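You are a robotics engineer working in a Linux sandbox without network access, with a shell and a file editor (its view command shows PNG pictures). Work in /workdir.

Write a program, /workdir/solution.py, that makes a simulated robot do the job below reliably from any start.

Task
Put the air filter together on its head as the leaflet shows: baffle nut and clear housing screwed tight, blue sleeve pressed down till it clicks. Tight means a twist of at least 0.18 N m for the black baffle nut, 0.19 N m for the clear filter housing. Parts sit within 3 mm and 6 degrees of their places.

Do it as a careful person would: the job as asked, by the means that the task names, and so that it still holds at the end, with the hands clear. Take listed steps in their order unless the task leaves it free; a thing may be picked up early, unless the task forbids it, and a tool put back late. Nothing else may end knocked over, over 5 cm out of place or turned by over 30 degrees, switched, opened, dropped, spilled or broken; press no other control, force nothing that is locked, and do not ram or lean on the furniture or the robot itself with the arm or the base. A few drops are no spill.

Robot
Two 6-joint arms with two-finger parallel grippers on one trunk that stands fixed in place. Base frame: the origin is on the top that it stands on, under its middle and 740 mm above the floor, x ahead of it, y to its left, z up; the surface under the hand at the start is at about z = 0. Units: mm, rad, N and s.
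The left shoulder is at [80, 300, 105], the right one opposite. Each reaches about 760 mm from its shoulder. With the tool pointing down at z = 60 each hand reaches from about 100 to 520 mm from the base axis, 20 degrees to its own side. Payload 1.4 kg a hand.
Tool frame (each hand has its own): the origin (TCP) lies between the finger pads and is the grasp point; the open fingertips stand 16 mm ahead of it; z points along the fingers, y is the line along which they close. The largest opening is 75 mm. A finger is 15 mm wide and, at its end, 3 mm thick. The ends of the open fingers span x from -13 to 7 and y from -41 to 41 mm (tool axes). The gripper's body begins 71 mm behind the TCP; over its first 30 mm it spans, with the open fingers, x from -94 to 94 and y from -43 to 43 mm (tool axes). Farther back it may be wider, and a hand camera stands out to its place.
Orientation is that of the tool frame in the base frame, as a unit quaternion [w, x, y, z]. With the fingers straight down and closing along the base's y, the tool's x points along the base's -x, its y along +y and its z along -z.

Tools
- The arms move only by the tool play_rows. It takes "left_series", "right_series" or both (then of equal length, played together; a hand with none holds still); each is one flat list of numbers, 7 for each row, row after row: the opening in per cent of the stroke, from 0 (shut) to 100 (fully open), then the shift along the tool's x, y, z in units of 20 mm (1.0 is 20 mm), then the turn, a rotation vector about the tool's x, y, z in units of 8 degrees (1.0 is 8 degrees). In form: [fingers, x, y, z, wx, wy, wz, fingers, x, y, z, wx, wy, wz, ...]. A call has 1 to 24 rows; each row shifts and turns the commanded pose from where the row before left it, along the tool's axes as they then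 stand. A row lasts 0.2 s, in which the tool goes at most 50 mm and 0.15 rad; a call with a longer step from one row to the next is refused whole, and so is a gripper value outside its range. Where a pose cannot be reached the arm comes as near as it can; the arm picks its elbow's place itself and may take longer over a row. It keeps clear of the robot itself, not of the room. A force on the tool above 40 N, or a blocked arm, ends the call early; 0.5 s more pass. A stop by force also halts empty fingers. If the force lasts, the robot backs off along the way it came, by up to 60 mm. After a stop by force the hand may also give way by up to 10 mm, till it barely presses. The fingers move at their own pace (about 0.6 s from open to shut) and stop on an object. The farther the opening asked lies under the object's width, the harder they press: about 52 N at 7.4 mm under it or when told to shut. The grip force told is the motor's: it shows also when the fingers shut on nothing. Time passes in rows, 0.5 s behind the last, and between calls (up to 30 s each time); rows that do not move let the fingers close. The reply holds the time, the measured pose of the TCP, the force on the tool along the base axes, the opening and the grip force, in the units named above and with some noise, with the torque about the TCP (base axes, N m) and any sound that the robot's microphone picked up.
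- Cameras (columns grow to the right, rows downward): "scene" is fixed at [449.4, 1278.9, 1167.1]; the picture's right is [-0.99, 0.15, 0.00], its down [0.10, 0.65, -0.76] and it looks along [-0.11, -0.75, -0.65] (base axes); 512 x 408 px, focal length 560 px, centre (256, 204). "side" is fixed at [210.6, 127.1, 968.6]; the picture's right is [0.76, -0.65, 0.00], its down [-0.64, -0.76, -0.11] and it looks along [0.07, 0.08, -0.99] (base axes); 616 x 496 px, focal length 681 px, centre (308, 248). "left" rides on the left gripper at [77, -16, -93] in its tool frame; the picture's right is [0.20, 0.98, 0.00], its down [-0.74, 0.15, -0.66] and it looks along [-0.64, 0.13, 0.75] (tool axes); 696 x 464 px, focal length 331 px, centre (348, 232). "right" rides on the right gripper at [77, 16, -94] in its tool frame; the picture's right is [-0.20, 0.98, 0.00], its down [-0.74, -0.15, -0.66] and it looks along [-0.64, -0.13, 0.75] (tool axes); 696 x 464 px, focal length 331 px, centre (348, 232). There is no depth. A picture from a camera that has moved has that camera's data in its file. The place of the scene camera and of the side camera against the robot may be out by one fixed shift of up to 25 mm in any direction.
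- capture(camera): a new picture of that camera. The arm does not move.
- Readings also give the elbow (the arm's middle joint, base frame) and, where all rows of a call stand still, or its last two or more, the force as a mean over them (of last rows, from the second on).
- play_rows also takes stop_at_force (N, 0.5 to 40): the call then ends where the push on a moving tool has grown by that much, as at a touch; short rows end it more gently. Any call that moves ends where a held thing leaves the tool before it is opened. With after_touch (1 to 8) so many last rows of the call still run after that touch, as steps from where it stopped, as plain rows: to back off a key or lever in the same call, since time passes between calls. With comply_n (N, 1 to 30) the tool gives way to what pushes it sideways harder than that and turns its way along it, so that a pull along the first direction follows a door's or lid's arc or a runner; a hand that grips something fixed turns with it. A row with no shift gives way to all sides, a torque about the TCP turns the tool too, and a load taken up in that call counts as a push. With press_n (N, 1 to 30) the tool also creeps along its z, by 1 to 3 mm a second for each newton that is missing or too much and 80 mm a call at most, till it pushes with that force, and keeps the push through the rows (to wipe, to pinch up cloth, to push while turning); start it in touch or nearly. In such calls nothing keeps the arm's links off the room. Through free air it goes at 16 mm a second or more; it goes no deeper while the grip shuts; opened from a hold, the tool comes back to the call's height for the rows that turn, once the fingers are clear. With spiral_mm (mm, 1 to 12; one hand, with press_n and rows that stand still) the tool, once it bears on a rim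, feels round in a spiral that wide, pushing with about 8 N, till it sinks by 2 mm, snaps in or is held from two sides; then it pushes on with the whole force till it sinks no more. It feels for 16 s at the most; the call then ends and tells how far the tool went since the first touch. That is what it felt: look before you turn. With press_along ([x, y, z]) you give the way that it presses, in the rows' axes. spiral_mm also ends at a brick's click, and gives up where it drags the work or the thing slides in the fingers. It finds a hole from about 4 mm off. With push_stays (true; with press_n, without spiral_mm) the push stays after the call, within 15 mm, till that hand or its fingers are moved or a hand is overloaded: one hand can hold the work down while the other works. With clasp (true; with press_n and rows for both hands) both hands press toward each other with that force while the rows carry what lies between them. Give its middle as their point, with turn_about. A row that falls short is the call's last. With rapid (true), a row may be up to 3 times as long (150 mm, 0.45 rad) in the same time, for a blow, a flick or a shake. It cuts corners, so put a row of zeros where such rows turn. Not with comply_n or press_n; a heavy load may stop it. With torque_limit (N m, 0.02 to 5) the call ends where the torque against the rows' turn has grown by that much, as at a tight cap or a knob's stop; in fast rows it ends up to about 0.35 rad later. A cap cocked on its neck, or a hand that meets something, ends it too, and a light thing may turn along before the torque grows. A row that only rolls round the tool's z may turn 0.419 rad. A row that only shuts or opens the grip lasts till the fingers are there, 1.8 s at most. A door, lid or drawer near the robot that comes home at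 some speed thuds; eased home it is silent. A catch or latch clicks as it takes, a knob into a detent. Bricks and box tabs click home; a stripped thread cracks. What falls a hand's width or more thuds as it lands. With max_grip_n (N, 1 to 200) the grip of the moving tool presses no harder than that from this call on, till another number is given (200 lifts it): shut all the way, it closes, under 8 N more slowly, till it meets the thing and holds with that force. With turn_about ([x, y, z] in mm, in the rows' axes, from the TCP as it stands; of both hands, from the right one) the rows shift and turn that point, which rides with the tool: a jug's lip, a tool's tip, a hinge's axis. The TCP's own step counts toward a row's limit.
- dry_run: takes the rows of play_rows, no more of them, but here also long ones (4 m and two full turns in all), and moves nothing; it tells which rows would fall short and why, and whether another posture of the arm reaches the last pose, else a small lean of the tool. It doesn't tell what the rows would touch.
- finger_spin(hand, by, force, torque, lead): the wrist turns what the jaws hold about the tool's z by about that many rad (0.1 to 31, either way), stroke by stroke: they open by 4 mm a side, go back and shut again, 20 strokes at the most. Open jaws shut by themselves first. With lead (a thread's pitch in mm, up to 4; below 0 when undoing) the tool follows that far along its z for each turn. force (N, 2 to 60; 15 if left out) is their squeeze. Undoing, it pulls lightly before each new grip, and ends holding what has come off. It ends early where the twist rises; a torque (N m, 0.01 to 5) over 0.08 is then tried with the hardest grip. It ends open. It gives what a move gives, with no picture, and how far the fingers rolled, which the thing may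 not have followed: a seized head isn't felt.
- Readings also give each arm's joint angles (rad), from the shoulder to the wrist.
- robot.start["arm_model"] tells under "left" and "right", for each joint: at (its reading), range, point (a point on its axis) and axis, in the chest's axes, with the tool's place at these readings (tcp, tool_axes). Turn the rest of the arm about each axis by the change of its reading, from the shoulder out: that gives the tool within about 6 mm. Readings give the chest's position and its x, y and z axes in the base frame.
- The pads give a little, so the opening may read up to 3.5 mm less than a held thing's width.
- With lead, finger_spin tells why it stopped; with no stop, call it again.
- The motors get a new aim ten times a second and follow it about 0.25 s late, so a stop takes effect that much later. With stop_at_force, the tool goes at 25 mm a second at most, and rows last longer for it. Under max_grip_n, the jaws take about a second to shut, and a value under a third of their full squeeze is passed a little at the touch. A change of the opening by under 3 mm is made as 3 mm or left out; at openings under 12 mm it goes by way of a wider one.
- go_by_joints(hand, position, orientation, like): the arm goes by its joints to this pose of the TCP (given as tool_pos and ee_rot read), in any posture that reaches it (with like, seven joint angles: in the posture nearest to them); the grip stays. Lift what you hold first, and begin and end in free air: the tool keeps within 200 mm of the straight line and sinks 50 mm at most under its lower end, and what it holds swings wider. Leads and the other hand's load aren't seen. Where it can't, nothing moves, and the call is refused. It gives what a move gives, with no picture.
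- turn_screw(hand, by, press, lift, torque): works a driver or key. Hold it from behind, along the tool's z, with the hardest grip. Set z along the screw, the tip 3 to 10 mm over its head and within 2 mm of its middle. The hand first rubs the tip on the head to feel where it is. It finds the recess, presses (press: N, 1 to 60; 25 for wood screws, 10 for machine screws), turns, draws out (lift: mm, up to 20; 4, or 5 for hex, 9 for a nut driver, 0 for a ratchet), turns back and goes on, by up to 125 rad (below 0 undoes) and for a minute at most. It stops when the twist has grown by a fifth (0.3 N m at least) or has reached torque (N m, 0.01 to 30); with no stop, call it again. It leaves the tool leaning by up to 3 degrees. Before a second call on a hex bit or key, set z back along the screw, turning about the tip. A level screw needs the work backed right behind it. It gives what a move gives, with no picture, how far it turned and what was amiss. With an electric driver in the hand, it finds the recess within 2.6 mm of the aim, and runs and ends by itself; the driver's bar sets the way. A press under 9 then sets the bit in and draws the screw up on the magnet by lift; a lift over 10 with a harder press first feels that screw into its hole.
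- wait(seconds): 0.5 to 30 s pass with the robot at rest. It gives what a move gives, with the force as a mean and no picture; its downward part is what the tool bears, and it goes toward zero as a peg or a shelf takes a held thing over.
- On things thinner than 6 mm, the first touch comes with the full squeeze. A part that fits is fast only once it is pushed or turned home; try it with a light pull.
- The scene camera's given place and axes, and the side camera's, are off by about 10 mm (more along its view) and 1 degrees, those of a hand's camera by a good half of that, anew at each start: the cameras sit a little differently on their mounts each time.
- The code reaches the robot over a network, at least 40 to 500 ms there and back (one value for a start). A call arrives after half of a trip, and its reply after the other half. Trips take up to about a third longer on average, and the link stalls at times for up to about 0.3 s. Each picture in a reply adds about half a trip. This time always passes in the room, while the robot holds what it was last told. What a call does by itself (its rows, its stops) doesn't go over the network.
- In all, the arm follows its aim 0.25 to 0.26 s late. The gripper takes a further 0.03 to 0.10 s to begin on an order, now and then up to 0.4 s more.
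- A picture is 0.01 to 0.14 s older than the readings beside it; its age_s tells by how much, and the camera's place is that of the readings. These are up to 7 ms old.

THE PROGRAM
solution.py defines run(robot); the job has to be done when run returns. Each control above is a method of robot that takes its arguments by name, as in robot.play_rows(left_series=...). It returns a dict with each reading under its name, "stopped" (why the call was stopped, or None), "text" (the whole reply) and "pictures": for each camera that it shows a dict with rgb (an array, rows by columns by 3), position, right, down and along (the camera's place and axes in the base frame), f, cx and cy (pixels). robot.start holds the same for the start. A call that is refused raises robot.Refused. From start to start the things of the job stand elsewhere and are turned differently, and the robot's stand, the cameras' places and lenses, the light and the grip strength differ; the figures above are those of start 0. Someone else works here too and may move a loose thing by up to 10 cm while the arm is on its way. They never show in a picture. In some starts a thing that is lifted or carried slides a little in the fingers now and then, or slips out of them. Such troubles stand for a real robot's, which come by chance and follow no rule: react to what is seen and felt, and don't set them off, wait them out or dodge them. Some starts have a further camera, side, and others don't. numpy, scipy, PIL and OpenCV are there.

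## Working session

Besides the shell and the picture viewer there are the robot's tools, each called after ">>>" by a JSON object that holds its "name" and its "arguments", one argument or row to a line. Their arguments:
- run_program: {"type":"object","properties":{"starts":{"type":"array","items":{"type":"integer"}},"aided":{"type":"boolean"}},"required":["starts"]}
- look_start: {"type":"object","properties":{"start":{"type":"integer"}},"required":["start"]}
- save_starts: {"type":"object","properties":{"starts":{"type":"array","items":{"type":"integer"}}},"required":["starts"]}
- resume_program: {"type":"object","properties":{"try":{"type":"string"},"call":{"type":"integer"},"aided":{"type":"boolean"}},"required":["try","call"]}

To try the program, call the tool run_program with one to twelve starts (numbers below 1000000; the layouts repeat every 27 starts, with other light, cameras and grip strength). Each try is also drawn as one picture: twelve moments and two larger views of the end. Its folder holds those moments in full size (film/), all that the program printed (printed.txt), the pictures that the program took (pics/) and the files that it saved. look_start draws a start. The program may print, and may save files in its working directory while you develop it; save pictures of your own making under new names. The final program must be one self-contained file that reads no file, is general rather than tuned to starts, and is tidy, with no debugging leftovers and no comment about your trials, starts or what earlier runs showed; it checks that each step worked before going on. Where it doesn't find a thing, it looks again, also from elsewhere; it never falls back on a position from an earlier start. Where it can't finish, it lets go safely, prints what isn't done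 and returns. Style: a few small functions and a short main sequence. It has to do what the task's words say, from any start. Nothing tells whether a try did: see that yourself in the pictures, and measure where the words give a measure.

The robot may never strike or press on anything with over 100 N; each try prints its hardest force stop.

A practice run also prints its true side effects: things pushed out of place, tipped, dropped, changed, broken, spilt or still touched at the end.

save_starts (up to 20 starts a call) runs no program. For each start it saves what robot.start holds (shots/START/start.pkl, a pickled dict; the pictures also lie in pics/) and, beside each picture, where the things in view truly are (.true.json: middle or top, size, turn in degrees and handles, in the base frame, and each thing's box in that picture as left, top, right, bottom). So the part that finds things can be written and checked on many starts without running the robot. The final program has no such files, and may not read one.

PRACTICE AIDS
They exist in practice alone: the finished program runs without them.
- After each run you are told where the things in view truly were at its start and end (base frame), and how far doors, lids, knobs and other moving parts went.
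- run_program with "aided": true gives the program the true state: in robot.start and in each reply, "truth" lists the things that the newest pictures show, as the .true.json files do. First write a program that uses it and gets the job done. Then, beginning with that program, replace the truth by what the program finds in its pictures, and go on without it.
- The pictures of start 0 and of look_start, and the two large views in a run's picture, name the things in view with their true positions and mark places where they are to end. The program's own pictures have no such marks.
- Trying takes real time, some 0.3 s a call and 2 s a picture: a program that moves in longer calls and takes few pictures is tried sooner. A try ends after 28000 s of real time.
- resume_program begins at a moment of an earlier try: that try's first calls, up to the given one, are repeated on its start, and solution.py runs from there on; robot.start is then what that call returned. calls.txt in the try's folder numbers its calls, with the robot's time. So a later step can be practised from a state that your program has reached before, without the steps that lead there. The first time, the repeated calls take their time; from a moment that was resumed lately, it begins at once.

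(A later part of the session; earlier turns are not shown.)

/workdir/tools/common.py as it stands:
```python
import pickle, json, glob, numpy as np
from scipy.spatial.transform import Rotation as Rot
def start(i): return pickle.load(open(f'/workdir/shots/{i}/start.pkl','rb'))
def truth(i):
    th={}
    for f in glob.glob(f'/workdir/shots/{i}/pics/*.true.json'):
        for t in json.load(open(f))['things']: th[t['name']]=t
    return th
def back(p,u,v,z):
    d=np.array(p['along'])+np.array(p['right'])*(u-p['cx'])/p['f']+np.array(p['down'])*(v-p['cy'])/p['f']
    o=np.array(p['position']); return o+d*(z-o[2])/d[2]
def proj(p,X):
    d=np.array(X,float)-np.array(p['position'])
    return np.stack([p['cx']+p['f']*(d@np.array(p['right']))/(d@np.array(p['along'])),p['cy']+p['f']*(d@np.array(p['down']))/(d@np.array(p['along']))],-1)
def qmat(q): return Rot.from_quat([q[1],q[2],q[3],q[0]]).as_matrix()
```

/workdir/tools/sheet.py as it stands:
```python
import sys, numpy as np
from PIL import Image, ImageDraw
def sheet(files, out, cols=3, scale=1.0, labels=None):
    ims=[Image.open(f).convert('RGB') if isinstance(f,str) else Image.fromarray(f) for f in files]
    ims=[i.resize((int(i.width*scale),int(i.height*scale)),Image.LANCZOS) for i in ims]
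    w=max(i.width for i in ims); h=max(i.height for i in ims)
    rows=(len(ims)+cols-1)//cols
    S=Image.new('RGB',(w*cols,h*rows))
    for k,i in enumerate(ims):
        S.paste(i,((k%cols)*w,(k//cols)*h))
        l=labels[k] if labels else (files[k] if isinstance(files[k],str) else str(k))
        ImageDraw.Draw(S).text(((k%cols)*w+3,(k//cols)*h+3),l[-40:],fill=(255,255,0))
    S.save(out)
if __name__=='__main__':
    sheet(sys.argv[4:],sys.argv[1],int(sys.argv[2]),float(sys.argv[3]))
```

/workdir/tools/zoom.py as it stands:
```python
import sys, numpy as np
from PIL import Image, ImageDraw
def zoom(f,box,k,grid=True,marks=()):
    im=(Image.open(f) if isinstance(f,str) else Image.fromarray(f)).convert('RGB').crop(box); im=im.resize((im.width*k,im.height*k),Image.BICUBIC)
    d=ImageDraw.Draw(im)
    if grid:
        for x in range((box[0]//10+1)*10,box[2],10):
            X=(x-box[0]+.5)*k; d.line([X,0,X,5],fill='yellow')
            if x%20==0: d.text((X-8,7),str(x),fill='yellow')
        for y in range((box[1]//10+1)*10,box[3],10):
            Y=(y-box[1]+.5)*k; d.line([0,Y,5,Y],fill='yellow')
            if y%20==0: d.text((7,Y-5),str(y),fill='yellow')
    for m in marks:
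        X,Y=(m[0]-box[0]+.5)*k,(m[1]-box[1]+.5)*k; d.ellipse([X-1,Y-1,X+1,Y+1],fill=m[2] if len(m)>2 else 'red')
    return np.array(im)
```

>>> {"name": "run_program", "arguments": {
  "starts": [314,315,316,317,318,319,320,321,322,324,325,326]
}}

```text
start 314: the program ran to its end; ended at 575 s after 319 calls; force stops 0; side effects: none; picture: runs/044_start314/film.png
truly, at the start (base frame, mm): white swirl ring middle [430.0, 167.0, 5.0], turned -28.0 degrees; bronze filter element middle [285.0, 284.0, 16.0], turned 40.0 degrees; black baffle nut middle [417.0, 347.0, 6.0], turned 75.0 degrees; clear filter housing middle [101.0, 122.0, 23.0], turned 156.0 degrees; blue guard sleeve middle [404.0, 77.0, 31.0], turned -18.0 degrees; filter leaflet middle [532.0, -29.0, 133.0], turned -140.0 degrees; green pane middle [701.0, 536.0, 21.0], turned -135.0 degrees
truly, at the end (base frame, mm): white swirl ring middle [288.0, 87.0, 71.0], turned -81.0 degrees; bronze filter element middle [287.0, 87.0, 92.0], turned -4.0 degrees; black baffle nut middle [288.0, 87.0, 114.0], turned -134.0 degrees; clear filter housing middle [288.0, 87.0, 106.0], turned 99.0 degrees; blue guard sleeve middle [288.0, 87.0, 87.0], turned -10.0 degrees; filter leaflet middle [532.0, -29.0, 133.0], turned -140.0 degrees

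start 315: the program ran to its end; ended at 552 s after 308 calls; force stops 0; side effects: none; picture: runs/044_start315/film.png
truly, at the start (base frame, mm): white swirl ring middle [351.0, 339.0, 5.0], turned 52.0 degrees; bronze filter element middle [156.0, 35.0, 16.0], turned -53.0 degrees; black baffle nut middle [529.0, 274.0, 6.0], turned 13.0 degrees; clear filter housing middle [234.0, 74.0, 23.0], turned -120.0 degrees; blue guard sleeve middle [197.0, 198.0, 31.0], turned -40.0 degrees; filter leaflet middle [548.0, -44.0, 133.0], turned -137.0 degrees
truly, at the end (base frame, mm): white swirl ring middle [359.0, 158.0, 71.0], turned 11.0 degrees; bronze filter element middle [359.0, 158.0, 92.0], turned -8.0 degrees; black baffle nut middle [359.0, 158.0, 114.0], turned -174.0 degrees; clear filter housing middle [359.0, 158.0, 106.0], turned 4.0 degrees; blue guard sleeve middle [359.0, 158.0, 87.0], turned -56.0 degrees; filter leaflet middle [548.0, -44.0, 133.0], turned -137.0 degrees

start 316: the program ran to its end; ended at 597 s after 338 calls; force stops 0; side effects: none; picture: runs/044_start316/film.png
truly, at the start (base frame, mm): white swirl ring middle [586.0, 350.0, 5.0], turned 128.0 degrees; bronze filter element middle [444.0, 259.0, 16.0], turned 9.0 degrees; black baffle nut middle [235.0, 167.0, 6.0], turned 160.0 degrees; clear filter housing middle [233.0, -99.0, 23.0], turned 45.0 degrees; blue guard sleeve middle [239.0, 48.0, 31.0], turned -25.0 degrees; filter leaflet middle [612.0, -28.0, 133.0], turned -131.0 degrees
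truly, at the end (base frame, mm): white swirl ring middle [358.0, 158.0, 71.0], turned 101.0 degrees; bronze filter element middle [358.0, 158.0, 92.0], turned -18.0 degrees; black baffle nut middle [359.0, 158.0, 114.0], turned 9.0 degrees; clear filter housing middle [359.0, 158.0, 106.0], turned 58.0 degrees; blue guard sleeve middle [359.0, 158.0, 87.0], turned -3.0 degrees; filter leaflet middle [612.0, -28.0, 133.0], turned -131.0 degrees

start 317: the program ran to its end; ended at 617 s after 364 calls; force stops 0; side effects: none; picture: runs/044_start317/film.png
truly, at the start (base frame, mm): white swirl ring middle [438.0, 271.0, 5.0], turned -169.0 degrees; bronze filter element middle [307.0, 224.0, 16.0], turned -49.0 degrees; black baffle nut middle [365.0, 343.0, 6.0], turned -22.0 degrees; clear filter housing middle [114.0, -23.0, 23.0], turned -26.0 degrees; blue guard sleeve middle [632.0, 185.0, 31.0], turned -31.0 degrees; filter leaflet middle [490.0, -79.0, 133.0], turned -136.0 degrees
truly, at the end (base frame, mm): white swirl ring middle [358.0, 158.0, 71.0], turned 163.0 degrees; bronze filter element middle [358.0, 158.0, 92.0], turned -27.0 degrees; black baffle nut middle [359.0, 158.0, 114.0], turned 141.0 degrees; clear filter housing middle [359.0, 158.0, 106.0], turned 51.0 degrees; blue guard sleeve middle [359.0, 158.0, 87.0], turned -45.0 degrees; filter leaflet middle [490.0, -79.0, 133.0], turned -136.0 degrees
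filter housing: it slipped out of the fingers

start 318: the program ran to its end; ended at 696 s after 372 calls; force stops 0; side effects: none; picture: runs/044_start318/film.png
truly, at the start (base frame, mm): white swirl ring middle [125.0, 174.0, 5.0], turned 77.0 degrees; bronze filter element middle [105.0, 39.0, 16.0], turned -42.0 degrees; black baffle nut middle [247.0, 224.0, 6.0], turned -6.0 degrees; clear filter housing middle [269.0, -191.0, 23.0], turned 165.0 degrees; blue guard sleeve middle [364.0, 129.0, 31.0], turned 165.0 degrees; filter leaflet middle [549.0, 39.0, 133.0], turned -82.0 degrees; green pane middle [217.0, 675.0, 21.0], turned -90.0 degrees
truly, at the end (base frame, mm): white swirl ring middle [242.0, 65.0, 71.0], turned 111.0 degrees; bronze filter element middle [242.0, 65.0, 92.0], turned 39.0 degrees; black baffle nut middle [242.0, 65.0, 114.0], turned 148.0 degrees; clear filter housing middle [242.0, 65.0, 106.0], turned 105.0 degrees; blue guard sleeve middle [242.0, 65.0, 87.0], turned 146.0 degrees; filter leaflet middle [549.0, 39.0, 133.0], turned -82.0 degrees
swirl ring: it slipped out of the fingers
filter element: it slipped out of the fingers

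start 319: the program ran to its end; ended at 572 s after 328 calls; force stops 0; side effects: none; picture: runs/044_start319/film.png
truly, at the start (base frame, mm): white swirl ring middle [460.0, 350.0, 5.0], turned -176.0 degrees; bronze filter element middle [86.0, 98.0, 16.0], turned -9.0 degrees; black baffle nut middle [525.0, 193.0, 6.0], turned 30.0 degrees; clear filter housing middle [284.0, -98.0, 23.0], turned 117.0 degrees; blue guard sleeve middle [409.0, 251.0, 31.0], turned -31.0 degrees; filter leaflet middle [540.0, -95.0, 133.0], turned -137.0 degrees; green pane middle [701.0, 536.0, 21.0], turned -135.0 degrees
truly, at the end (base frame, mm): white swirl ring middle [288.0, 87.0, 71.0], turned 133.0 degrees; bronze filter element middle [287.0, 87.0, 92.0], turned 23.0 degrees; black baffle nut middle [288.0, 87.0, 114.0], turned -161.0 degrees; clear filter housing middle [288.0, 87.0, 106.0], turned 62.0 degrees; blue guard sleeve middle [288.0, 87.0, 87.0], turned -58.0 degrees; filter leaflet middle [540.0, -95.0, 133.0], turned -137.0 degrees

start 320: the program ran to its end; ended at 592 s after 338 calls; force stops 0; side effects: none; picture: runs/044_start320/film.png
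truly, at the start (base frame, mm): white swirl ring middle [314.0, 346.0, 5.0], turned -107.0 degrees; bronze filter element middle [240.0, 124.0, 16.0], turned -26.0 degrees; black baffle nut middle [337.0, 484.0, 6.0], turned -147.0 degrees; clear filter housing middle [436.0, 146.0, 23.0], turned 169.0 degrees; blue guard sleeve middle [184.0, 214.0, 31.0], turned 43.0 degrees; filter leaflet middle [517.0, -24.0, 133.0], turned -136.0 degrees
truly, at the end (base frame, mm): white swirl ring middle [323.0, 193.0, 71.0], turned -144.0 degrees; bronze filter element middle [323.0, 193.0, 92.0], turned 55.0 degrees; black baffle nut middle [323.0, 193.0, 114.0], turned -10.0 degrees; clear filter housing middle [323.0, 193.0, 106.0], turned 120.0 degrees; blue guard sleeve middle [323.0, 193.0, 87.0], turned 18.0 degrees; filter leaflet middle [517.0, -24.0, 133.0], turned -136.0 degrees

start 321: the program ran to its end; ended at 574 s after 344 calls; force stops 0; side effects: none; picture: runs/044_start321/film.png
truly, at the start (base frame, mm): white swirl ring middle [257.0, 58.0, 5.0], turned -101.0 degrees; bronze filter element middle [244.0, -68.0, 16.0], turned -126.0 degrees; black baffle nut middle [554.0, 223.0, 6.0], turned -142.0 degrees; clear filter housing middle [489.0, 82.0, 23.0], turned 22.0 degrees; blue guard sleeve middle [479.0, 272.0, 31.0], turned -166.0 degrees; filter leaflet middle [540.0, -58.0, 133.0], turned -136.0 degrees
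truly, at the end (base frame, mm): white swirl ring middle [359.0, 157.0, 71.0], turned -81.0 degrees; bronze filter element middle [358.0, 158.0, 92.0], turned -81.0 degrees; black baffle nut middle [359.0, 158.0, 114.0], turned 39.0 degrees; clear filter housing middle [359.0, 158.0, 106.0], turned 34.0 degrees; blue guard sleeve middle [359.0, 158.0, 87.0], turned 167.0 degrees; filter leaflet middle [540.0, -58.0, 133.0], turned -136.0 degrees

start 322: the program ran to its end; ended at 565 s after 318 calls; force stops 0; side effects: none; picture: runs/044_start322/film.png
truly, at the start (base frame, mm): white swirl ring middle [208.0, 89.0, 5.0], turned 164.0 degrees; bronze filter element middle [155.0, -91.0, 16.0], turned -125.0 degrees; black baffle nut middle [494.0, 197.0, 6.0], turned -76.0 degrees; clear filter housing middle [293.0, 26.0, 23.0], turned -152.0 degrees; blue guard sleeve middle [430.0, 383.0, 31.0], turned -41.0 degrees; filter leaflet middle [496.0, -59.0, 133.0], turned -128.0 degrees
truly, at the end (base frame, mm): white swirl ring middle [358.0, 158.0, 71.0], turned -163.0 degrees; bronze filter element middle [359.0, 157.0, 92.0], turned -66.0 degrees; black baffle nut middle [359.0, 158.0, 114.0], turned 121.0 degrees; clear filter housing middle [359.0, 158.0, 106.0], turned 13.0 degrees; blue guard sleeve middle [359.0, 158.0, 87.0], turned -79.0 degrees; filter leaflet middle [496.0, -59.0, 133.0], turned -128.0 degrees

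start 324: the program ran to its end; ended at 640 s after 329 calls; force stops 0; side effects: none; picture: runs/044_start324/film.png
truly, at the start (base frame, mm): white swirl ring middle [380.0, 115.0, 5.0], turned 38.0 degrees; bronze filter element middle [316.0, 58.0, 16.0], turned -77.0 degrees; black baffle nut middle [367.0, 257.0, 6.0], turned -124.0 degrees; clear filter housing middle [206.0, -4.0, 23.0], turned 88.0 degrees; blue guard sleeve middle [154.0, 212.0, 31.0], turned 130.0 degrees; filter leaflet middle [473.0, -25.0, 133.0], turned -140.0 degrees; green pane middle [666.0, 571.0, 21.0], turned -135.0 degrees
truly, at the end (base frame, mm): white swirl ring middle [253.0, 123.0, 71.0], turned 35.0 degrees; bronze filter element middle [252.0, 122.0, 92.0], turned -91.0 degrees; black baffle nut middle [252.0, 122.0, 114.0], turned 50.0 degrees; clear filter housing middle [252.0, 122.0, 106.0], turned 98.0 degrees; blue guard sleeve middle [252.0, 122.0, 87.0], turned 103.0 degrees; filter leaflet middle [473.0, -25.0, 133.0], turned -140.0 degrees

start 325: the program ran to its end; ended at 736 s after 380 calls; force stops 0; side effects: none; picture: runs/044_start325/film.png
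truly, at the start (base frame, mm): white swirl ring middle [243.0, -1.0, 5.0], turned -14.0 degrees; bronze filter element middle [287.0, 235.0, 16.0], turned 0.0 degrees; black baffle nut middle [392.0, 68.0, 6.0], turned 62.0 degrees; clear filter housing middle [379.0, -158.0, 23.0], turned 74.0 degrees; blue guard sleeve middle [115.0, 80.0, 31.0], turned -169.0 degrees; filter leaflet middle [567.0, -15.0, 133.0], turned -84.0 degrees
truly, at the end (base frame, mm): white swirl ring middle [292.0, 115.0, 71.0], turned 3.0 degrees; bronze filter element middle [292.0, 115.0, 92.0], turned -30.0 degrees; black baffle nut middle [292.0, 115.0, 114.0], turned -81.0 degrees; clear filter housing middle [292.0, 115.0, 106.0], turned 31.0 degrees; blue guard sleeve middle [292.0, 115.0, 87.0], turned -164.0 degrees; filter leaflet middle [567.0, -15.0, 133.0], turned -84.0 degrees
baffle nut: it has been moved
baffle nut: it is no longer in its place
filter housing: it stands elsewhere

start 326: the program ran to its end; ended at 581 s after 344 calls; force stops 0; side effects: none; picture: runs/044_start326/film.png
truly, at the start (base frame, mm): white swirl ring middle [237.0, 203.0, 5.0], turned -84.0 degrees; bronze filter element middle [173.0, 161.0, 16.0], turned 62.0 degrees; black baffle nut middle [381.0, 247.0, 6.0], turned 5.0 degrees; clear filter housing middle [238.0, -44.0, 23.0], turned 152.0 degrees; blue guard sleeve middle [616.0, 246.0, 31.0], turned -116.0 degrees; filter leaflet middle [476.0, -99.0, 133.0], turned -143.0 degrees; green pane middle [737.0, 571.0, 21.0], turned -135.0 degrees
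truly, at the end (base frame, mm): white swirl ring middle [323.0, 122.0, 71.0], turned -99.0 degrees; bronze filter element middle [323.0, 123.0, 92.0], turned 47.0 degrees; black baffle nut middle [323.0, 122.0, 114.0], turned 179.0 degrees; clear filter housing middle [323.0, 122.0, 106.0], turned 50.0 degrees; blue guard sleeve middle [323.0, 122.0, 87.0], turned -143.0 degrees; filter leaflet middle [476.0, -99.0, 133.0], turned -143.0 degrees
```

>>> {"name": "run_program", "arguments": {
  "starts": [327,328,329,330,331,332,333,334,335,336,337,338]
}}

```text
start 327: the program ran to its end; ended at 700 s after 329 calls; force stops 0; side effects: none; picture: runs/045_start327/film.png
truly, at the start (base frame, mm): white swirl ring middle [560.0, 381.0, 5.0], turned 166.0 degrees; bronze filter element middle [255.0, -129.0, 16.0], turned 67.0 degrees; black baffle nut middle [236.0, 301.0, 6.0], turned 148.0 degrees; clear filter housing middle [234.0, 169.0, 23.0], turned 154.0 degrees; blue guard sleeve middle [400.0, 44.0, 31.0], turned 19.0 degrees; filter leaflet middle [619.0, -14.0, 133.0], turned -143.0 degrees
truly, at the end (base frame, mm): white swirl ring middle [358.0, 158.0, 71.0], turned 165.0 degrees; bronze filter element middle [359.0, 157.0, 92.0], turned 107.0 degrees; black baffle nut middle [359.0, 158.0, 114.0], turned -64.0 degrees; clear filter housing middle [359.0, 158.0, 106.0], turned 71.0 degrees; blue guard sleeve middle [359.0, 158.0, 87.0], turned 28.0 degrees; filter leaflet middle [619.0, -14.0, 133.0], turned -143.0 degrees
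swirl ring: it has been moved
swirl ring: it is no longer in its place

start 328: the program ran to its end; ended at 651 s after 326 calls; force stops 0; side effects: none; picture: runs/045_start328/film.png
truly, at the start (base frame, mm): white swirl ring middle [198.0, 98.0, 5.0], turned 122.0 degrees; bronze filter element middle [430.0, 59.0, 16.0], turned -104.0 degrees; black baffle nut middle [555.0, 453.0, 6.0], turned -112.0 degrees; clear filter housing middle [194.0, -35.0, 23.0], turned -14.0 degrees; blue guard sleeve middle [247.0, 217.0, 31.0], turned 134.0 degrees; filter leaflet middle [584.0, -23.0, 133.0], turned -133.0 degrees
truly, at the end (base frame, mm): white swirl ring middle [358.0, 158.0, 71.0], turned 144.0 degrees; bronze filter element middle [359.0, 158.0, 92.0], turned -100.0 degrees; black baffle nut middle [359.0, 158.0, 114.0], turned 54.0 degrees; clear filter housing middle [359.0, 158.0, 106.0], turned 70.0 degrees; blue guard sleeve middle [359.0, 158.0, 87.0], turned 107.0 degrees; filter leaflet middle [584.0, -23.0, 133.0], turned -133.0 degrees

start 329: the program ran to its end; ended at 618 s after 311 calls; force stops 0; side effects: none; picture: runs/045_start329/film.png
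truly, at the start (base frame, mm): white swirl ring middle [352.0, -72.0, 5.0], turned -132.0 degrees; bronze filter element middle [60.0, -63.0, 16.0], turned -178.0 degrees; black baffle nut middle [243.0, 160.0, 6.0], turned -31.0 degrees; clear filter housing middle [264.0, -113.0, 23.0], turned -54.0 degrees; blue guard sleeve middle [358.0, 182.0, 31.0], turned -86.0 degrees; filter leaflet middle [529.0, -112.0, 133.0], turned -133.0 degrees; green pane middle [666.0, 501.0, 21.0], turned -135.0 degrees; white pane middle [725.0, 560.0, 21.0], turned -135.0 degrees
truly, at the end (base frame, mm): white swirl ring middle [253.0, 51.0, 71.0], turned -134.0 degrees; bronze filter element middle [253.0, 52.0, 92.0], turned 19.0 degrees; black baffle nut middle [252.0, 52.0, 114.0], turned 179.0 degrees; clear filter housing middle [252.0, 52.0, 106.0], turned 14.0 degrees; blue guard sleeve middle [252.0, 52.0, 87.0], turned -113.0 degrees; filter leaflet middle [529.0, -112.0, 133.0], turned -133.0 degrees

start 330: the program ran to its end; ended at 602 s after 318 calls; force stops 0; side effects: none; picture: runs/045_start330/film.png
truly, at the start (base frame, mm): white swirl ring middle [300.0, 233.0, 5.0], turned 139.0 degrees; bronze filter element middle [333.0, 281.0, 16.0], turned 113.0 degrees; black baffle nut middle [514.0, 319.0, 6.0], turned -82.0 degrees; clear filter housing middle [107.0, -87.0, 23.0], turned -31.0 degrees; blue guard sleeve middle [409.0, 342.0, 31.0], turned -46.0 degrees; filter leaflet middle [502.0, -85.0, 133.0], turned -135.0 degrees
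truly, at the end (base frame, mm): white swirl ring middle [359.0, 158.0, 71.0], turned 137.0 degrees; bronze filter element middle [358.0, 158.0, 92.0], turned 86.0 degrees; black baffle nut middle [359.0, 158.0, 114.0], turned 81.0 degrees; clear filter housing middle [359.0, 158.0, 106.0], turned 58.0 degrees; blue guard sleeve middle [359.0, 158.0, 87.0], turned -84.0 degrees; filter leaflet middle [502.0, -85.0, 133.0], turned -135.0 degrees

start 331: the program ran to its end; ended at 628 s after 337 calls; force stops 0; side effects: none; picture: runs/045_start331/film.png
truly, at the start (base frame, mm): white swirl ring middle [456.0, 318.0, 5.0], turned 28.0 degrees; bronze filter element middle [427.0, 23.0, 16.0], turned -108.0 degrees; black baffle nut middle [481.0, 235.0, 6.0], turned -106.0 degrees; clear filter housing middle [239.0, 225.0, 23.0], turned 26.0 degrees; blue guard sleeve middle [302.0, 4.0, 31.0], turned 65.0 degrees; filter leaflet middle [589.0, -13.0, 133.0], turned -135.0 degrees
truly, at the end (base frame, mm): white swirl ring middle [359.0, 158.0, 71.0], turned 0.0 degrees; bronze filter element middle [359.0, 158.0, 92.0], turned -160.0 degrees; black baffle nut middle [359.0, 158.0, 114.0], turned 78.0 degrees; clear filter housing middle [359.0, 158.0, 106.0], turned 36.0 degrees; blue guard sleeve middle [359.0, 158.0, 87.0], turned 87.0 degrees; filter leaflet middle [589.0, -13.0, 133.0], turned -135.0 degrees
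filter element: it has been moved
filter element: it is no longer in its place

start 332: the program ran to its end; ended at 614 s after 330 calls; force stops 0; side effects: none; picture: runs/045_start332/film.png
truly, at the start (base frame, mm): white swirl ring middle [449.0, 278.0, 5.0], turned 40.0 degrees; bronze filter element middle [182.0, 130.0, 16.0], turned 97.0 degrees; black baffle nut middle [316.0, 223.0, 6.0], turned 167.0 degrees; clear filter housing middle [269.0, -77.0, 23.0], turned -132.0 degrees; blue guard sleeve middle [427.0, 201.0, 31.0], turned -48.0 degrees; filter leaflet middle [498.0, -155.0, 133.0], turned -131.0 degrees; green pane middle [701.0, 536.0, 21.0], turned -135.0 degrees
truly, at the end (base frame, mm): white swirl ring middle [288.0, 87.0, 71.0], turned -35.0 degrees; bronze filter element middle [288.0, 87.0, 92.0], turned 117.0 degrees; black baffle nut middle [288.0, 87.0, 114.0], turned -21.0 degrees; clear filter housing middle [288.0, 87.0, 106.0], turned -7.0 degrees; blue guard sleeve middle [288.0, 87.0, 87.0], turned -75.0 degrees; filter leaflet middle [498.0, -155.0, 133.0], turned -131.0 degrees

start 333: the program ran to its end; ended at 669 s after 345 calls; force stops 0; side effects: none; picture: runs/045_start333/film.png
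truly, at the start (base frame, mm): white swirl ring middle [297.0, 253.0, 5.0], turned -27.0 degrees; bronze filter element middle [293.0, 33.0, 16.0], turned -116.0 degrees; black baffle nut middle [439.0, 99.0, 6.0], turned -151.0 degrees; clear filter housing middle [194.0, 147.0, 23.0], turned 22.0 degrees; blue guard sleeve middle [391.0, 308.0, 31.0], turned 138.0 degrees; filter leaflet middle [547.0, -36.0, 133.0], turned -130.0 degrees
truly, at the end (base frame, mm): white swirl ring middle [359.0, 158.0, 71.0], turned -41.0 degrees; bronze filter element middle [358.0, 158.0, 92.0], turned -97.0 degrees; black baffle nut middle [359.0, 158.0, 114.0], turned 44.0 degrees; clear filter housing middle [359.0, 158.0, 106.0], turned 62.0 degrees; blue guard sleeve middle [359.0, 158.0, 87.0], turned 112.0 degrees; filter leaflet middle [547.0, -36.0, 133.0], turned -130.0 degrees

start 334: the program ran to its end; ended at 676 s after 378 calls; force stops 0; side effects: none; picture: runs/045_start334/film.png
truly, at the start (base frame, mm): white swirl ring middle [365.0, 379.0, 5.0], turned 59.0 degrees; bronze filter element middle [272.0, 2.0, 16.0], turned -164.0 degrees; black baffle nut middle [355.0, 66.0, 6.0], turned -16.0 degrees; clear filter housing middle [393.0, 160.0, 23.0], turned 146.0 degrees; blue guard sleeve middle [539.0, 288.0, 31.0], turned 85.0 degrees; filter leaflet middle [470.0, -84.0, 133.0], turned -136.0 degrees; green pane middle [701.0, 607.0, 21.0], turned -135.0 degrees
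truly, at the end (base frame, mm): white swirl ring middle [288.0, 158.0, 71.0], turned 4.0 degrees; bronze filter element middle [288.0, 158.0, 92.0], turned -146.0 degrees; black baffle nut middle [288.0, 158.0, 114.0], turned -124.0 degrees; clear filter housing middle [288.0, 158.0, 106.0], turned 20.0 degrees; blue guard sleeve middle [288.0, 158.0, 87.0], turned 44.0 degrees; filter leaflet middle [470.0, -84.0, 133.0], turned -136.0 degrees
swirl ring: the arm was stopped on its way
filter housing: it stands elsewhere

start 335: the program ran to its end; ended at 594 s after 322 calls; force stops 0; side effects: none; picture: runs/045_start335/film.png
truly, at the start (base frame, mm): white swirl ring middle [513.0, 229.0, 5.0], turned -168.0 degrees; bronze filter element middle [164.0, 246.0, 16.0], turned -148.0 degrees; black baffle nut middle [304.0, 242.0, 6.0], turned -123.0 degrees; clear filter housing middle [251.0, -61.0, 23.0], turned -151.0 degrees; blue guard sleeve middle [213.0, 122.0, 31.0], turned 34.0 degrees; filter leaflet middle [547.0, -67.0, 133.0], turned -139.0 degrees
truly, at the end (base frame, mm): white swirl ring middle [359.0, 158.0, 71.0], turned 177.0 degrees; bronze filter element middle [358.0, 158.0, 92.0], turned 172.0 degrees; black baffle nut middle [359.0, 158.0, 114.0], turned 98.0 degrees; clear filter housing middle [359.0, 158.0, 106.0], turned 18.0 degrees; blue guard sleeve middle [359.0, 158.0, 87.0], turned 44.0 degrees; filter leaflet middle [547.0, -67.0, 133.0], turned -139.0 degrees
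filter housing: it stands elsewhere
filter housing: it stands elsewhere

start 336: the program ran to its end; ended at 609 s after 342 calls; force stops 0; side effects: none; picture: runs/045_start336/film.png
truly, at the start (base frame, mm): white swirl ring middle [427.0, 79.0, 5.0], turned 45.0 degrees; bronze filter element middle [187.0, -44.0, 16.0], turned 16.0 degrees; black baffle nut middle [457.0, 290.0, 6.0], turned -15.0 degrees; clear filter housing middle [318.0, 55.0, 23.0], turned 79.0 degrees; blue guard sleeve middle [271.0, 349.0, 31.0], turned 51.0 degrees; filter leaflet middle [532.0, -71.0, 133.0], turned -133.0 degrees
truly, at the end (base frame, mm): white swirl ring middle [358.0, 158.0, 71.0], turned 42.0 degrees; bronze filter element middle [358.0, 158.0, 92.0], turned 65.0 degrees; black baffle nut middle [359.0, 158.0, 114.0], turned 178.0 degrees; clear filter housing middle [359.0, 158.0, 106.0], turned 85.0 degrees; blue guard sleeve middle [359.0, 158.0, 87.0], turned -11.0 degrees; filter leaflet middle [532.0, -71.0, 133.0], turned -133.0 degrees
filter housing: it slipped out of the fingers

start 337: the program ran to its end; ended at 587 s after 321 calls; force stops 0; side effects: none; picture: runs/045_start337/film.png
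truly, at the start (base frame, mm): white swirl ring middle [504.0, 332.0, 5.0], turned 95.0 degrees; bronze filter element middle [415.0, 32.0, 16.0], turned 47.0 degrees; black baffle nut middle [205.0, 217.0, 6.0], turned 142.0 degrees; clear filter housing middle [130.0, -114.0, 23.0], turned -85.0 degrees; blue guard sleeve middle [168.0, 12.0, 31.0], turned -11.0 degrees; filter leaflet middle [540.0, -93.0, 133.0], turned -131.0 degrees; green pane middle [701.0, 536.0, 21.0], turned -135.0 degrees
truly, at the end (base frame, mm): white swirl ring middle [288.0, 87.0, 71.0], turned 55.0 degrees; bronze filter element middle [288.0, 87.0, 92.0], turned 68.0 degrees; black baffle nut middle [288.0, 87.0, 114.0], turned -56.0 degrees; clear filter housing middle [288.0, 87.0, 106.0], turned -16.0 degrees; blue guard sleeve middle [288.0, 87.0, 87.0], turned 23.0 degrees; filter leaflet middle [540.0, -93.0, 133.0], turned -131.0 degrees

start 338: the program ran to its end; ended at 641 s after 335 calls; force stops 0; side effects: none; picture: runs/045_start338/film.png
truly, at the start (base frame, mm): white swirl ring middle [364.0, 19.0, 5.0], turned -35.0 degrees; bronze filter element middle [442.0, 55.0, 16.0], turned 155.0 degrees; black baffle nut middle [215.0, 200.0, 6.0], turned -55.0 degrees; clear filter housing middle [285.0, -49.0, 23.0], turned 116.0 degrees; blue guard sleeve middle [518.0, 225.0, 31.0], turned 136.0 degrees; filter leaflet middle [471.0, -154.0, 133.0], turned -129.0 degrees; green pane middle [737.0, 571.0, 21.0], turned -135.0 degrees
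truly, at the end (base frame, mm): white swirl ring middle [323.0, 122.0, 71.0], turned -38.0 degrees; bronze filter element middle [323.0, 122.0, 92.0], turned 128.0 degrees; black baffle nut middle [323.0, 122.0, 114.0], turned 122.0 degrees; clear filter housing middle [323.0, 122.0, 106.0], turned 68.0 degrees; blue guard sleeve middle [323.0, 122.0, 87.0], turned 110.0 degrees; filter leaflet middle [471.0, -154.0, 133.0], turned -129.0 degrees
swirl ring: it has been moved
swirl ring: it is no longer in its place
```

```bash
cd /workdir && grep -n -B8 -A6 "stopped on its way" runs/045_start334/log.txt | sed -E 's/ +/ /g' | cut -c1-330
```

```text
64- measure filter head share 0.78 [ 0.11 -1.44 0.5 -0.22 -0.17 -0.13] chi 1
65-INSPECT swirl ring 0.33 [-0.05 -0.18 69.48 0.1 0.06 -0. ]
66-INSPECT swirl ring 0.32 [-2.82 -1.7 65.35 0.92 4.52 0. ]
67-travel left [ 0.6 0.2 1.36 1.55 1.55 -1.65] 2 short 0
68-#28 t=54 l play_r4 [355.1 146. 183.5] F -3.6 3.9 -4.0 M -0.12 -0.06 0.02 op 0.0 0.0 
69- sight swirl ring 0.28 [-112.98 19.04 -1.95] 1.0
70-travel left [ 2.49 0.06 1.61 1.44 1.92 -1.1 ] 4 short 0
71-#30 t=61 l play_r23 [-102.3 65.5 186.6] F -0.9 -0.5 -0.1 M 0.04 0.0 -0.02 op 0.0 0.0 stopped in row 23 (left hand): the arm was blocked; the commanded pose is now the measured one {'stops so far': 1, 'stopped in row 23 (left hand)': 'the arm was blocked; the commanded pose is now the measured one'}
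72:TROUBLE swirl ring the arm was stopped on its way
73-travel left [ 1.9 -0.21 2.52 1.31 2.51 -0.94] 4 short 1
74-#31 t=67 l play_r24 [145.3 100.4 203.4] F -1.1 -2.3 1.9 M -0.02 -0.02 -0.03 op 0.0 0.0 {'stops so far': 1}
75-#32 t=68 l play_r3 [175.9 156. 126.7] F 0.7 -0.8 1.4 M -0.03 -0.01 -0.03 op 0.0 0.0 {'stops so far': 1}
76- measure filter head share 0.84 [-2.39 -7.49 0.29 -0.29 1. 0. ] chi 28
77-INSPECT swirl ring 0.35 [ 0.22 0.19 67.32 0.08 0.22 0. ]
78-INSPECT swirl ring 0.26 [ 0.85 0.99 72.74 -4.91 -5.77 -0. ]
```

```bash
cd /workdir && sed -n 1,100p runs/045_start334/log.txt | sed -E 's/ +/ /g' | grep -E "sight|   at|fixture|TROUBLE|PLAN|confirm" | cut -c1-160; ls runs/045_start334/fits | head -30; grep -n "^30\b\|^ *30[ :.]" runs/045_start334/calls.txt | cut -c1-400
```

```text
fixture [0.67 0.6 0.5 0.19 0.18]
 sight guard sleeve 0.84 [504.15 280.64 3.62] 1.0
 sight guard sleeve 0.80 [503.38 280.11 3.54] 1.0
 sight guard sleeve 0.69 [503.16 281.81 3.52] 1.0
 sight guard sleeve 0.74 [504.07 280.03 2.89] 1.0
 sight guard sleeve 0.11 [-148.04 -1.57 -1.85] 1.0
 sight filter housing 0.62 [326.9 114.07 20.06] 0.0
 sight filter housing 0.64 [323.34 100.92 -3.06] 0.0
 sight filter housing 0.60 [327.32 115.99 19.06] 0.0
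 sight filter housing 0.52 [323.07 116.43 11.44] 0.0
 sight filter housing 0.61 [327.69 117.31 19.42] 0.0
 sight baffle nut 0.71 [316.88 65.45 2.33] 1.0
 sight baffle nut 0.69 [316.3 65.16 4.04] 1.0
 sight baffle nut 0.67 [317.94 68.86 11.69] 1.0
 sight baffle nut 0.40 [-114.64 14.32 0.11] 1.0
 sight baffle nut 0.61 [317.52 63.52 -9.56] 1.0
 sight filter element 0.59 [231.83 -0.31 -3.2 ] 1.0
 sight filter element 0.77 [230.6 -0.9 -3.62] 1.0
 sight filter element 0.78 [231.64 0.75 -3.65] 1.0
 sight filter element 0.73 [232.33 1.46 -0.82] 1.0
 sight filter element 0.76 [229.29 0.3 0.86] 1.0
 sight swirl ring 0.18 [334.49 371.65 1.83] 1.0
 sight swirl ring 0.31 [-75.63 16.85 0.35] 1.0
 sight swirl ring 0.25 [-67.73 26.07 0.43] 1.0
 sight swirl ring 0.28 [-64.82 34.4 -1.72] 1.0
 sight swirl ring 0.28 [-74.61 46.76 0.19] 1.0
 sight swirl ring 0.28 [-112.98 19.04 -1.95] 1.0
TROUBLE swirl ring the arm was stopped on its way
 sight swirl ring 0.02 [ 531.51 -116.33 -0.57] 1.0
 sight swirl ring 0.14 [535.8 54.54 0.74] 1.0
 sight swirl ring 0.00 1.0
 sight swirl ring 0.05 [ 13.9 -230.93 3.98] 1.0
 sight swirl ring 0.00 1.0
 sight swirl ring 0.09 [ 297.42 -291.5 0.28] 1.0
 sight swirl ring 0.38 [333.63 376.37 -3.08] 1.0
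019_000_head.jpg
019_000_head.pkl
019_001_head.jpg
019_001_head.pkl
019_002_head.jpg
019_002_head.pkl
021_003_head.jpg
021_003_head.pkl
023_004_head.jpg
023_004_head.pkl
025_005_head.jpg
025_005_head.pkl
025_006_sleeve.jpg
025_006_sleeve.pkl
025_007_housing.jpg
025_007_housing.pkl
025_008_nut.jpg
025_008_nut.pkl
025_009_element.jpg
025_009_element.pkl
027_010_head.jpg
027_010_head.pkl
027_011_ring.jpg
027_011_ring.pkl
027_012_ring.jpg
027_012_ring.pkl
029_sight_ring.pkl
033_013_head.jpg
033_013_head.pkl
033_014_ring.jpg
30:30 60.6 s play_rows
```

View /workdir/runs/045_start334/film.png

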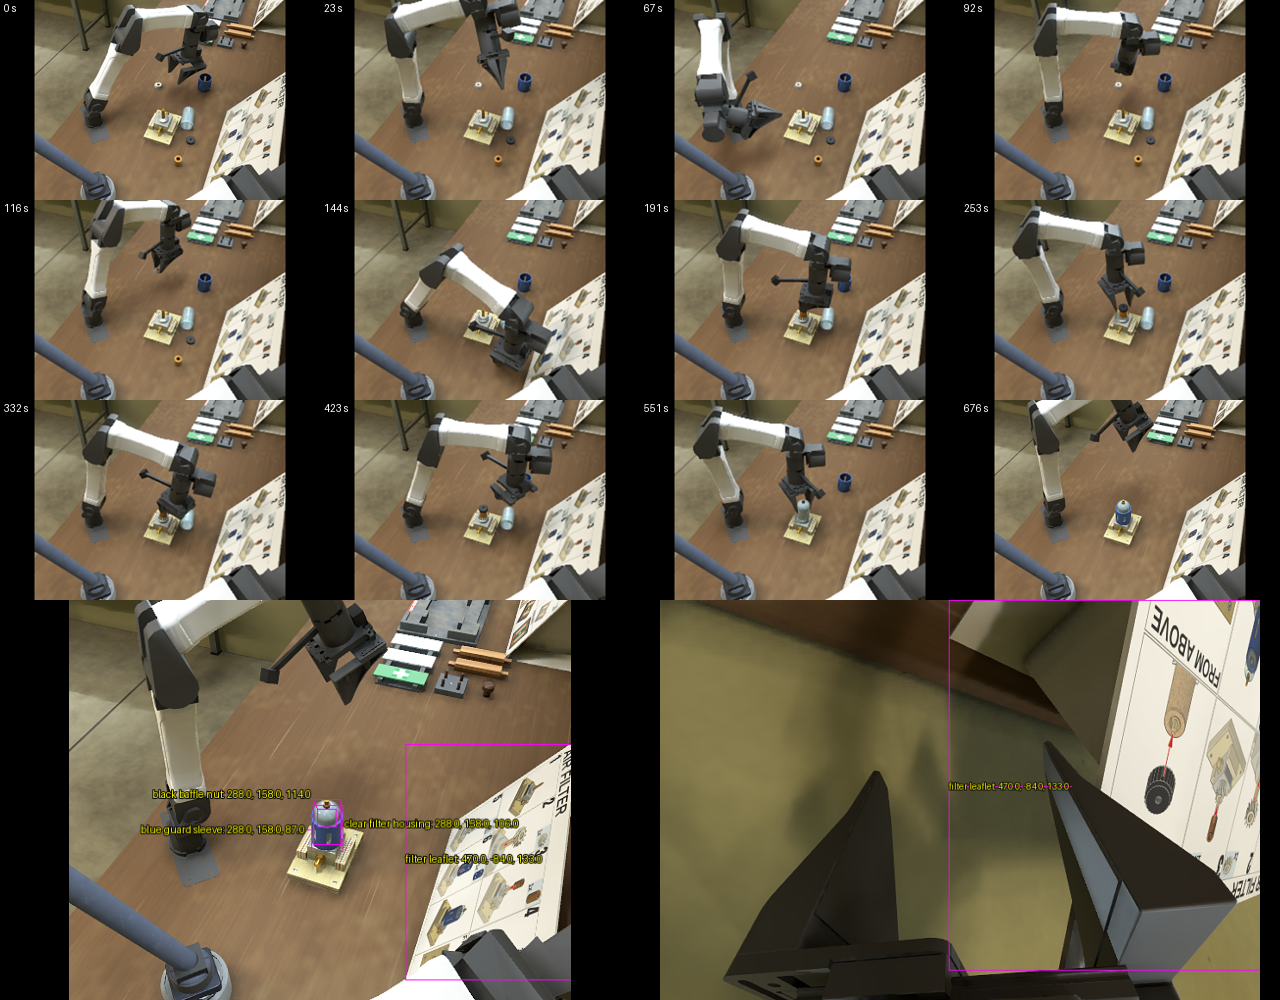

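```bash
cd /workdir && ls runs/045_start334; for d in runs/04[345]_*; do echo -n "$(basename $d) "; grep -m1 "^leaflet" $d/log.txt | sed -E 's/ +/ /g; s/.*head//' | cut -c1-100; done
```

```text
calls.txt
ck_done_element.pkl
ck_done_housing.pkl
ck_done_nut.pkl
ck_done_ring.pkl
ck_done_sleeve.pkl
ck_over_element.pkl
ck_over_housing.pkl
ck_over_nut.pkl
ck_over_ring.pkl
ck_over_sleeve.pkl
ck_stroke_housing.pkl
ck_stroke_nut.pkl
ck_survey.pkl
film
film.png
fits
log.txt
pics
printed.txt
solution.py
043_start303  [362.46 163.03 45.7 ] offsets [ 0. -0.47 0.07 -0.52 1.82 -1.94]
043_start304  [348.14 161.9 45.23] offsets [ 0. -0.84 0.65 2.28 1.16 -2.25]
043_start305  [279.55 87.74 44.68] offsets [-0. -0.89 0.79 1.25 -0.51 -2.36]
043_start306  [381.97 156.18 45.52] offsets [ 0. -0.38 -0.74 -4.4 1.14 2.39]
043_start307  [252.11 157.08 43.48] offsets [-0. -1.06 2.65 5.86 -1.31 0.16]
043_start308  [361.12 156.24 44.96] offsets [-0. -0.89 0.59 -0.66 0.83 5.28]
043_start309  [361.35 159.04 45.01] offsets [ 0. -0.76 0.3 -0.75 0.23 0.08]
043_start310  [281.79 83.17 44.42] offsets [-0. -0.41 0.46 1.01 -1.57 -1.42]
043_start311  [327.29 127.48 45.43] offsets [-0. -0.48 0.07 -0.65 1.34 -2.14]
043_start312  [308.11 190.72 44.79] offsets [-0. -0.79 0.94 2.96 -1.02 -1.1 ]
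043_start313  [359.07 161.77 45.6 ] offsets [ 0. -0.41 0.07 0.42 2.07 0.37]
043_start323  [411.15 6.27 -0.1 ] offsets [ 0. -0.44 0.25 0.73 0.14 2.34]
044_start314  [277.47 88.74 45.23] offsets [-0. -0.76 0.82 2.32 0.69 -0.94]
044_start315  [353.95 152.4 44.62] offsets [-0. -0.74 0.63 0.63 -1.71 0.68]
044_start316  [366.83 159.71 45.2 ] offsets [ 0. -0.26 -0.49 -1.28 0.9 -0.08]
044_start317  [355.5 163.96 45.55] offsets [ 0. -0.93 0.64 0.55 1.26 -3.75]
044_start318  [232.32 57.85 88.79] offsets [-0. -0.88 0.98 0.54 -4.13 1.22]
044_start319  [285.57 85.82 44.8 ] offsets [ 0. -0.51 0.3 0.34 -1.09 -1.73]
044_start320  [313.8 192.26 44.92] offsets [ 0. -0.74 0.67 2.09 1.18 4.41]
044_start321  [342.48 153.39 44.52] offsets [-0. -0.76 1.08 3.05 -1.16 0.71]
044_start322  [348.96 157.56 44.81] offsets [-0. -0.44 0.58 1.94 -0.42 -1.14]
044_start324  [248.92 124.56 45.4 ] offsets [-0. -0.42 0.37 0.98 1.37 -1.65]
044_start325  [307.21 117.83 89.98] offsets [ 0. -0.62 -0.26 -3.26 0.17 -2.46]
044_start326  [323.14 121.3 44.96] offsets [ 0. -0.78 0.46 -0.22 0.02 1.24]
045_start327  [360.45 155.54 44.66] offsets [ 0. -0.41 -0.17 -0.25 -0.72 -0.1 ]
045_start328  [364.79 162.23 45.54] offsets [ 0. -0.57 0.1 -1.15 1.95 -0.42]
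045_start329  [249.38 50.14 44.66] offsets [-0. -0.72 0.37 0.4 -0.94 1.13]
045_start330  [362.28 163.05 45.62] offsets [ 0. -0.46 0.2 -0.58 1.79 -2.06]
045_start331  [350.14 162.08 45.54] offsets [-0. -0.5 0.29 2.21 1.31 -1.98]
045_start332  [280.02 88.73 44.82] offsets [-0. -0.84 1.25 0.9 -0.44 -2.67]
045_start333  [381.26 156.62 45.42] offsets [ 0. -0.46 -0.75 -4.25 1.2 2.11]
045_start334  [251.79 157.37 43.31] offsets [-0. -1.1 2.28 6.35 -1.08 -0.07]
045_start335  [360.89 156.72 44.8 ] offsets [ 0. -0.87 0.4 -0.56 0.83 5.13]
045_start336  [361.1 158.73 44.84] offsets [ 0. -0.84 0.34 -0.7 0.15 -0.32]
045_start337  [281.53 83.55 44.45] offsets [-0. -0.58 0.49 1.08 -1.52 -1.5 ]
045_start338  [327.39 126.34 45.42] offsets [ 0. -0.51 0.01 -0.65 1.29 -1.89]
```

```bash
cd /workdir && ls runs/045_start334/pics | head -8; cat runs/045_start334/pics/$(ls runs/045_start334/pics | grep json | sed -n 6p); echo; sed -n 1,60p tools/lib.py | cut -c1-220; ls runs/045_start334/fits | grep head.pkl | tr '\n' ' '; ls tools
```

```text
000_left.json
000_left.png
000_right.json
000_right.png
000_scene.json
000_scene.png
000_side.json
000_side.png
{"position": [231.0, 284.4, 321.2], "right": [-0.1834, 0.9791, -0.0873], "down": [0.383, 0.153, 0.911], "along": [0.9054, 0.1337, -0.4031], "f": 331.3, "cx": 348.0, "cy": 232.0, "age_s": 0.04}
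import glob,sys,pickle,json
sys.path[:0]=['/workdir/tools']
for _f in sorted(glob.glob('/workdir/src/[a-y]_*.py')): exec(compile(open(_f).read(),_f,'exec'))
from common import start, truth
from zoom import zoom
from sheet import sheet
from PIL import Image
np.set_printoptions(precision=2,suppress=True,linewidth=170)
def loadpic(path):
    p=json.load(open(path[:-4]+'.json')); p['rgb']=np.array(Image.open(path).convert('RGB')); return p
def draw(view,items,box=None,k=2,gamma=0.8):
    im=(255*(np.clip(view.rgb,0,255)/255)**gamma).astype(np.uint8); marks=[]
    for it in items:
        T,o=it[:2]; uv=view.project(T,o[:,0] if o.ndim==3 else o); fr=view.sample(view.free,uv)
        marks+=[(u,v,(it[2] if len(it)>2 else 'lime') if f else 'red') for (u,v),f in zip(uv,fr)]
    return zoom(im,box or (0,0,im.shape[1],im.shape[0]),k,marks=marks)
def toolpose(r,h):
    q=r[h+'_ee_rot']; return pose(r[h+'_tool_pos'],Rotation.from_quat([q[1],q[2],q[3],q[0]]).as_rotvec())
NAMES={'white swirl ring':RING,'bronze filter element':ELEMENT,'black baffle nut':NUT,'clear filter housing':HOUSING,'blue guard sleeve':SLEEVE}
def snaps(d,h='left'): return [pickle.load(open(f,'rb')) for f in sorted(glob.glob(f'{d}/snap_{h}_*.pkl'))]
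def survey_views(d):
    S=snaps(d); ms=[fit_mount(s['pic'],s['r']['left_opening'],1) for s in S[:3]]; m=max(ms,key=lambda m:m[1])[0]
    return [hand_view(s['pic'],toolpose(s['r'],'left'),m,s['r']['left_opening'],1) if s['cam']=='left' else View(s['pic']) for s in S[3:]],ms
def true_pose(t):
    p=NAMES[t['name']]
    if t['tilt']<45: return pose(np.array(t['centre'])-p.height/2*Z)
    a=np.array([np.cos(t['yaw']*DEG),np.sin(t['yaw']*DEG),0]); return frame(np.array(t['centre'])-50*a,a,Z)

def true_pose(t):
    p=NAMES[t['name']]
    if t['tilt']<45: return pose(np.array(t['centre'])-p.height/2*Z)
    y=(t['yaw']+SIGN*90)*DEG; a=np.array([np.cos(y),np.sin(y),0]); return frame(np.array(t['centre'])-50*a,a,Z)
SIGN=-1
def note(*a): pass
def trace(*a): pass
def keep(*a): pass
def sketch(*a): pass
def checkpoint(*a,**k): pass
_CALLS=[0]
def loadfit(f):
    d=pickle.load(open(f,"rb")); v=View(dict(rgb=d["rgb"],f=d["f"],cx=348,cy=232),d["camera"]); v.free=np.unpackbits(d["free"])[:464*696].reshape(464,696); return v,d
FIX={0:(262,118,46),1:(286,127,90),2:(325,128,45),3:(359,155,45),4:(362,164,45),5:(262,72,45),6:(362,155,45),7:(350,162,45),8:(297,95,45),9:(345,140,45),10:(280,175,45),11:(362,165,45),12:(360,157,45),13:(297,90,45),14:(
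class FakeRobot:
    def __init__(s,n): s.start=start(n)
def fake(n):
    tr=truth(n); L=tr['filter leaflet']; F=FIXTURE; F.mounted=(); x,y,a=FIX[n%27]
    places={LEAFLET:on_table([*L['centre'][:2],L['yaw']*DEG])@LEAFLET_FACE,F:on_table([x,y,a*DEG])}
    for k,p in NAMES.items():
        T=true_pose(tr[k]); places[p]=T if p is not HOUSING else on_table([*tr[k]['centre'][:2],(tr[k]['yaw']-90)*DEG])@p.rests[0]
    r=FakeRobot(n); a,b=Arm(r,'left',places),Arm(r,'right',places); a.other,b.other=b,a
    stand=places[LEAFLET]@inv(LEAFLET_FACE); b.walls=[wall_behind(stand, 'right')]
    return a,b,F
def teleport(arm,q):
    T=tool_at(arm.hand,np.array(q)); x,y,z,w=Rotation.from_matrix(T[:3,:3]).as_quat()
    arm.reading=dict(arm.reading); arm.reading[arm.hand+'_tool_pos']=T[:3,3]; arm.reading[arm.hand+'_ee_rot']=[w,x,y,z]
019_000_head.pkl 019_001_head.pkl 019_002_head.pkl 021_003_head.pkl 023_004_head.pkl 025_005_head.pkl 027_010_head.pkl 033_013_head.pkl 075_024_head.pkl 079_027_head.pkl 091_028_head.pkl 111_035_head.pkl 123_036_head.pkl 139_045_head.pkl 141_048_head.pkl 153_049_head.pkl 160_051_head.pkl 216_052_head.pkl 261_069_head.pkl 273_070_head.pkl 278_072_head.pkl 317_073_head.pkl 336_082_head.pkl 340_085_head.pkl 362_086_head.pkl 367_088_head.pkl 377_089_head.pkl build.py
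common.py
devhooks.py
edit.py
ev
eval_find.py
lg
lib.py
sheet.py
zoom.py
```

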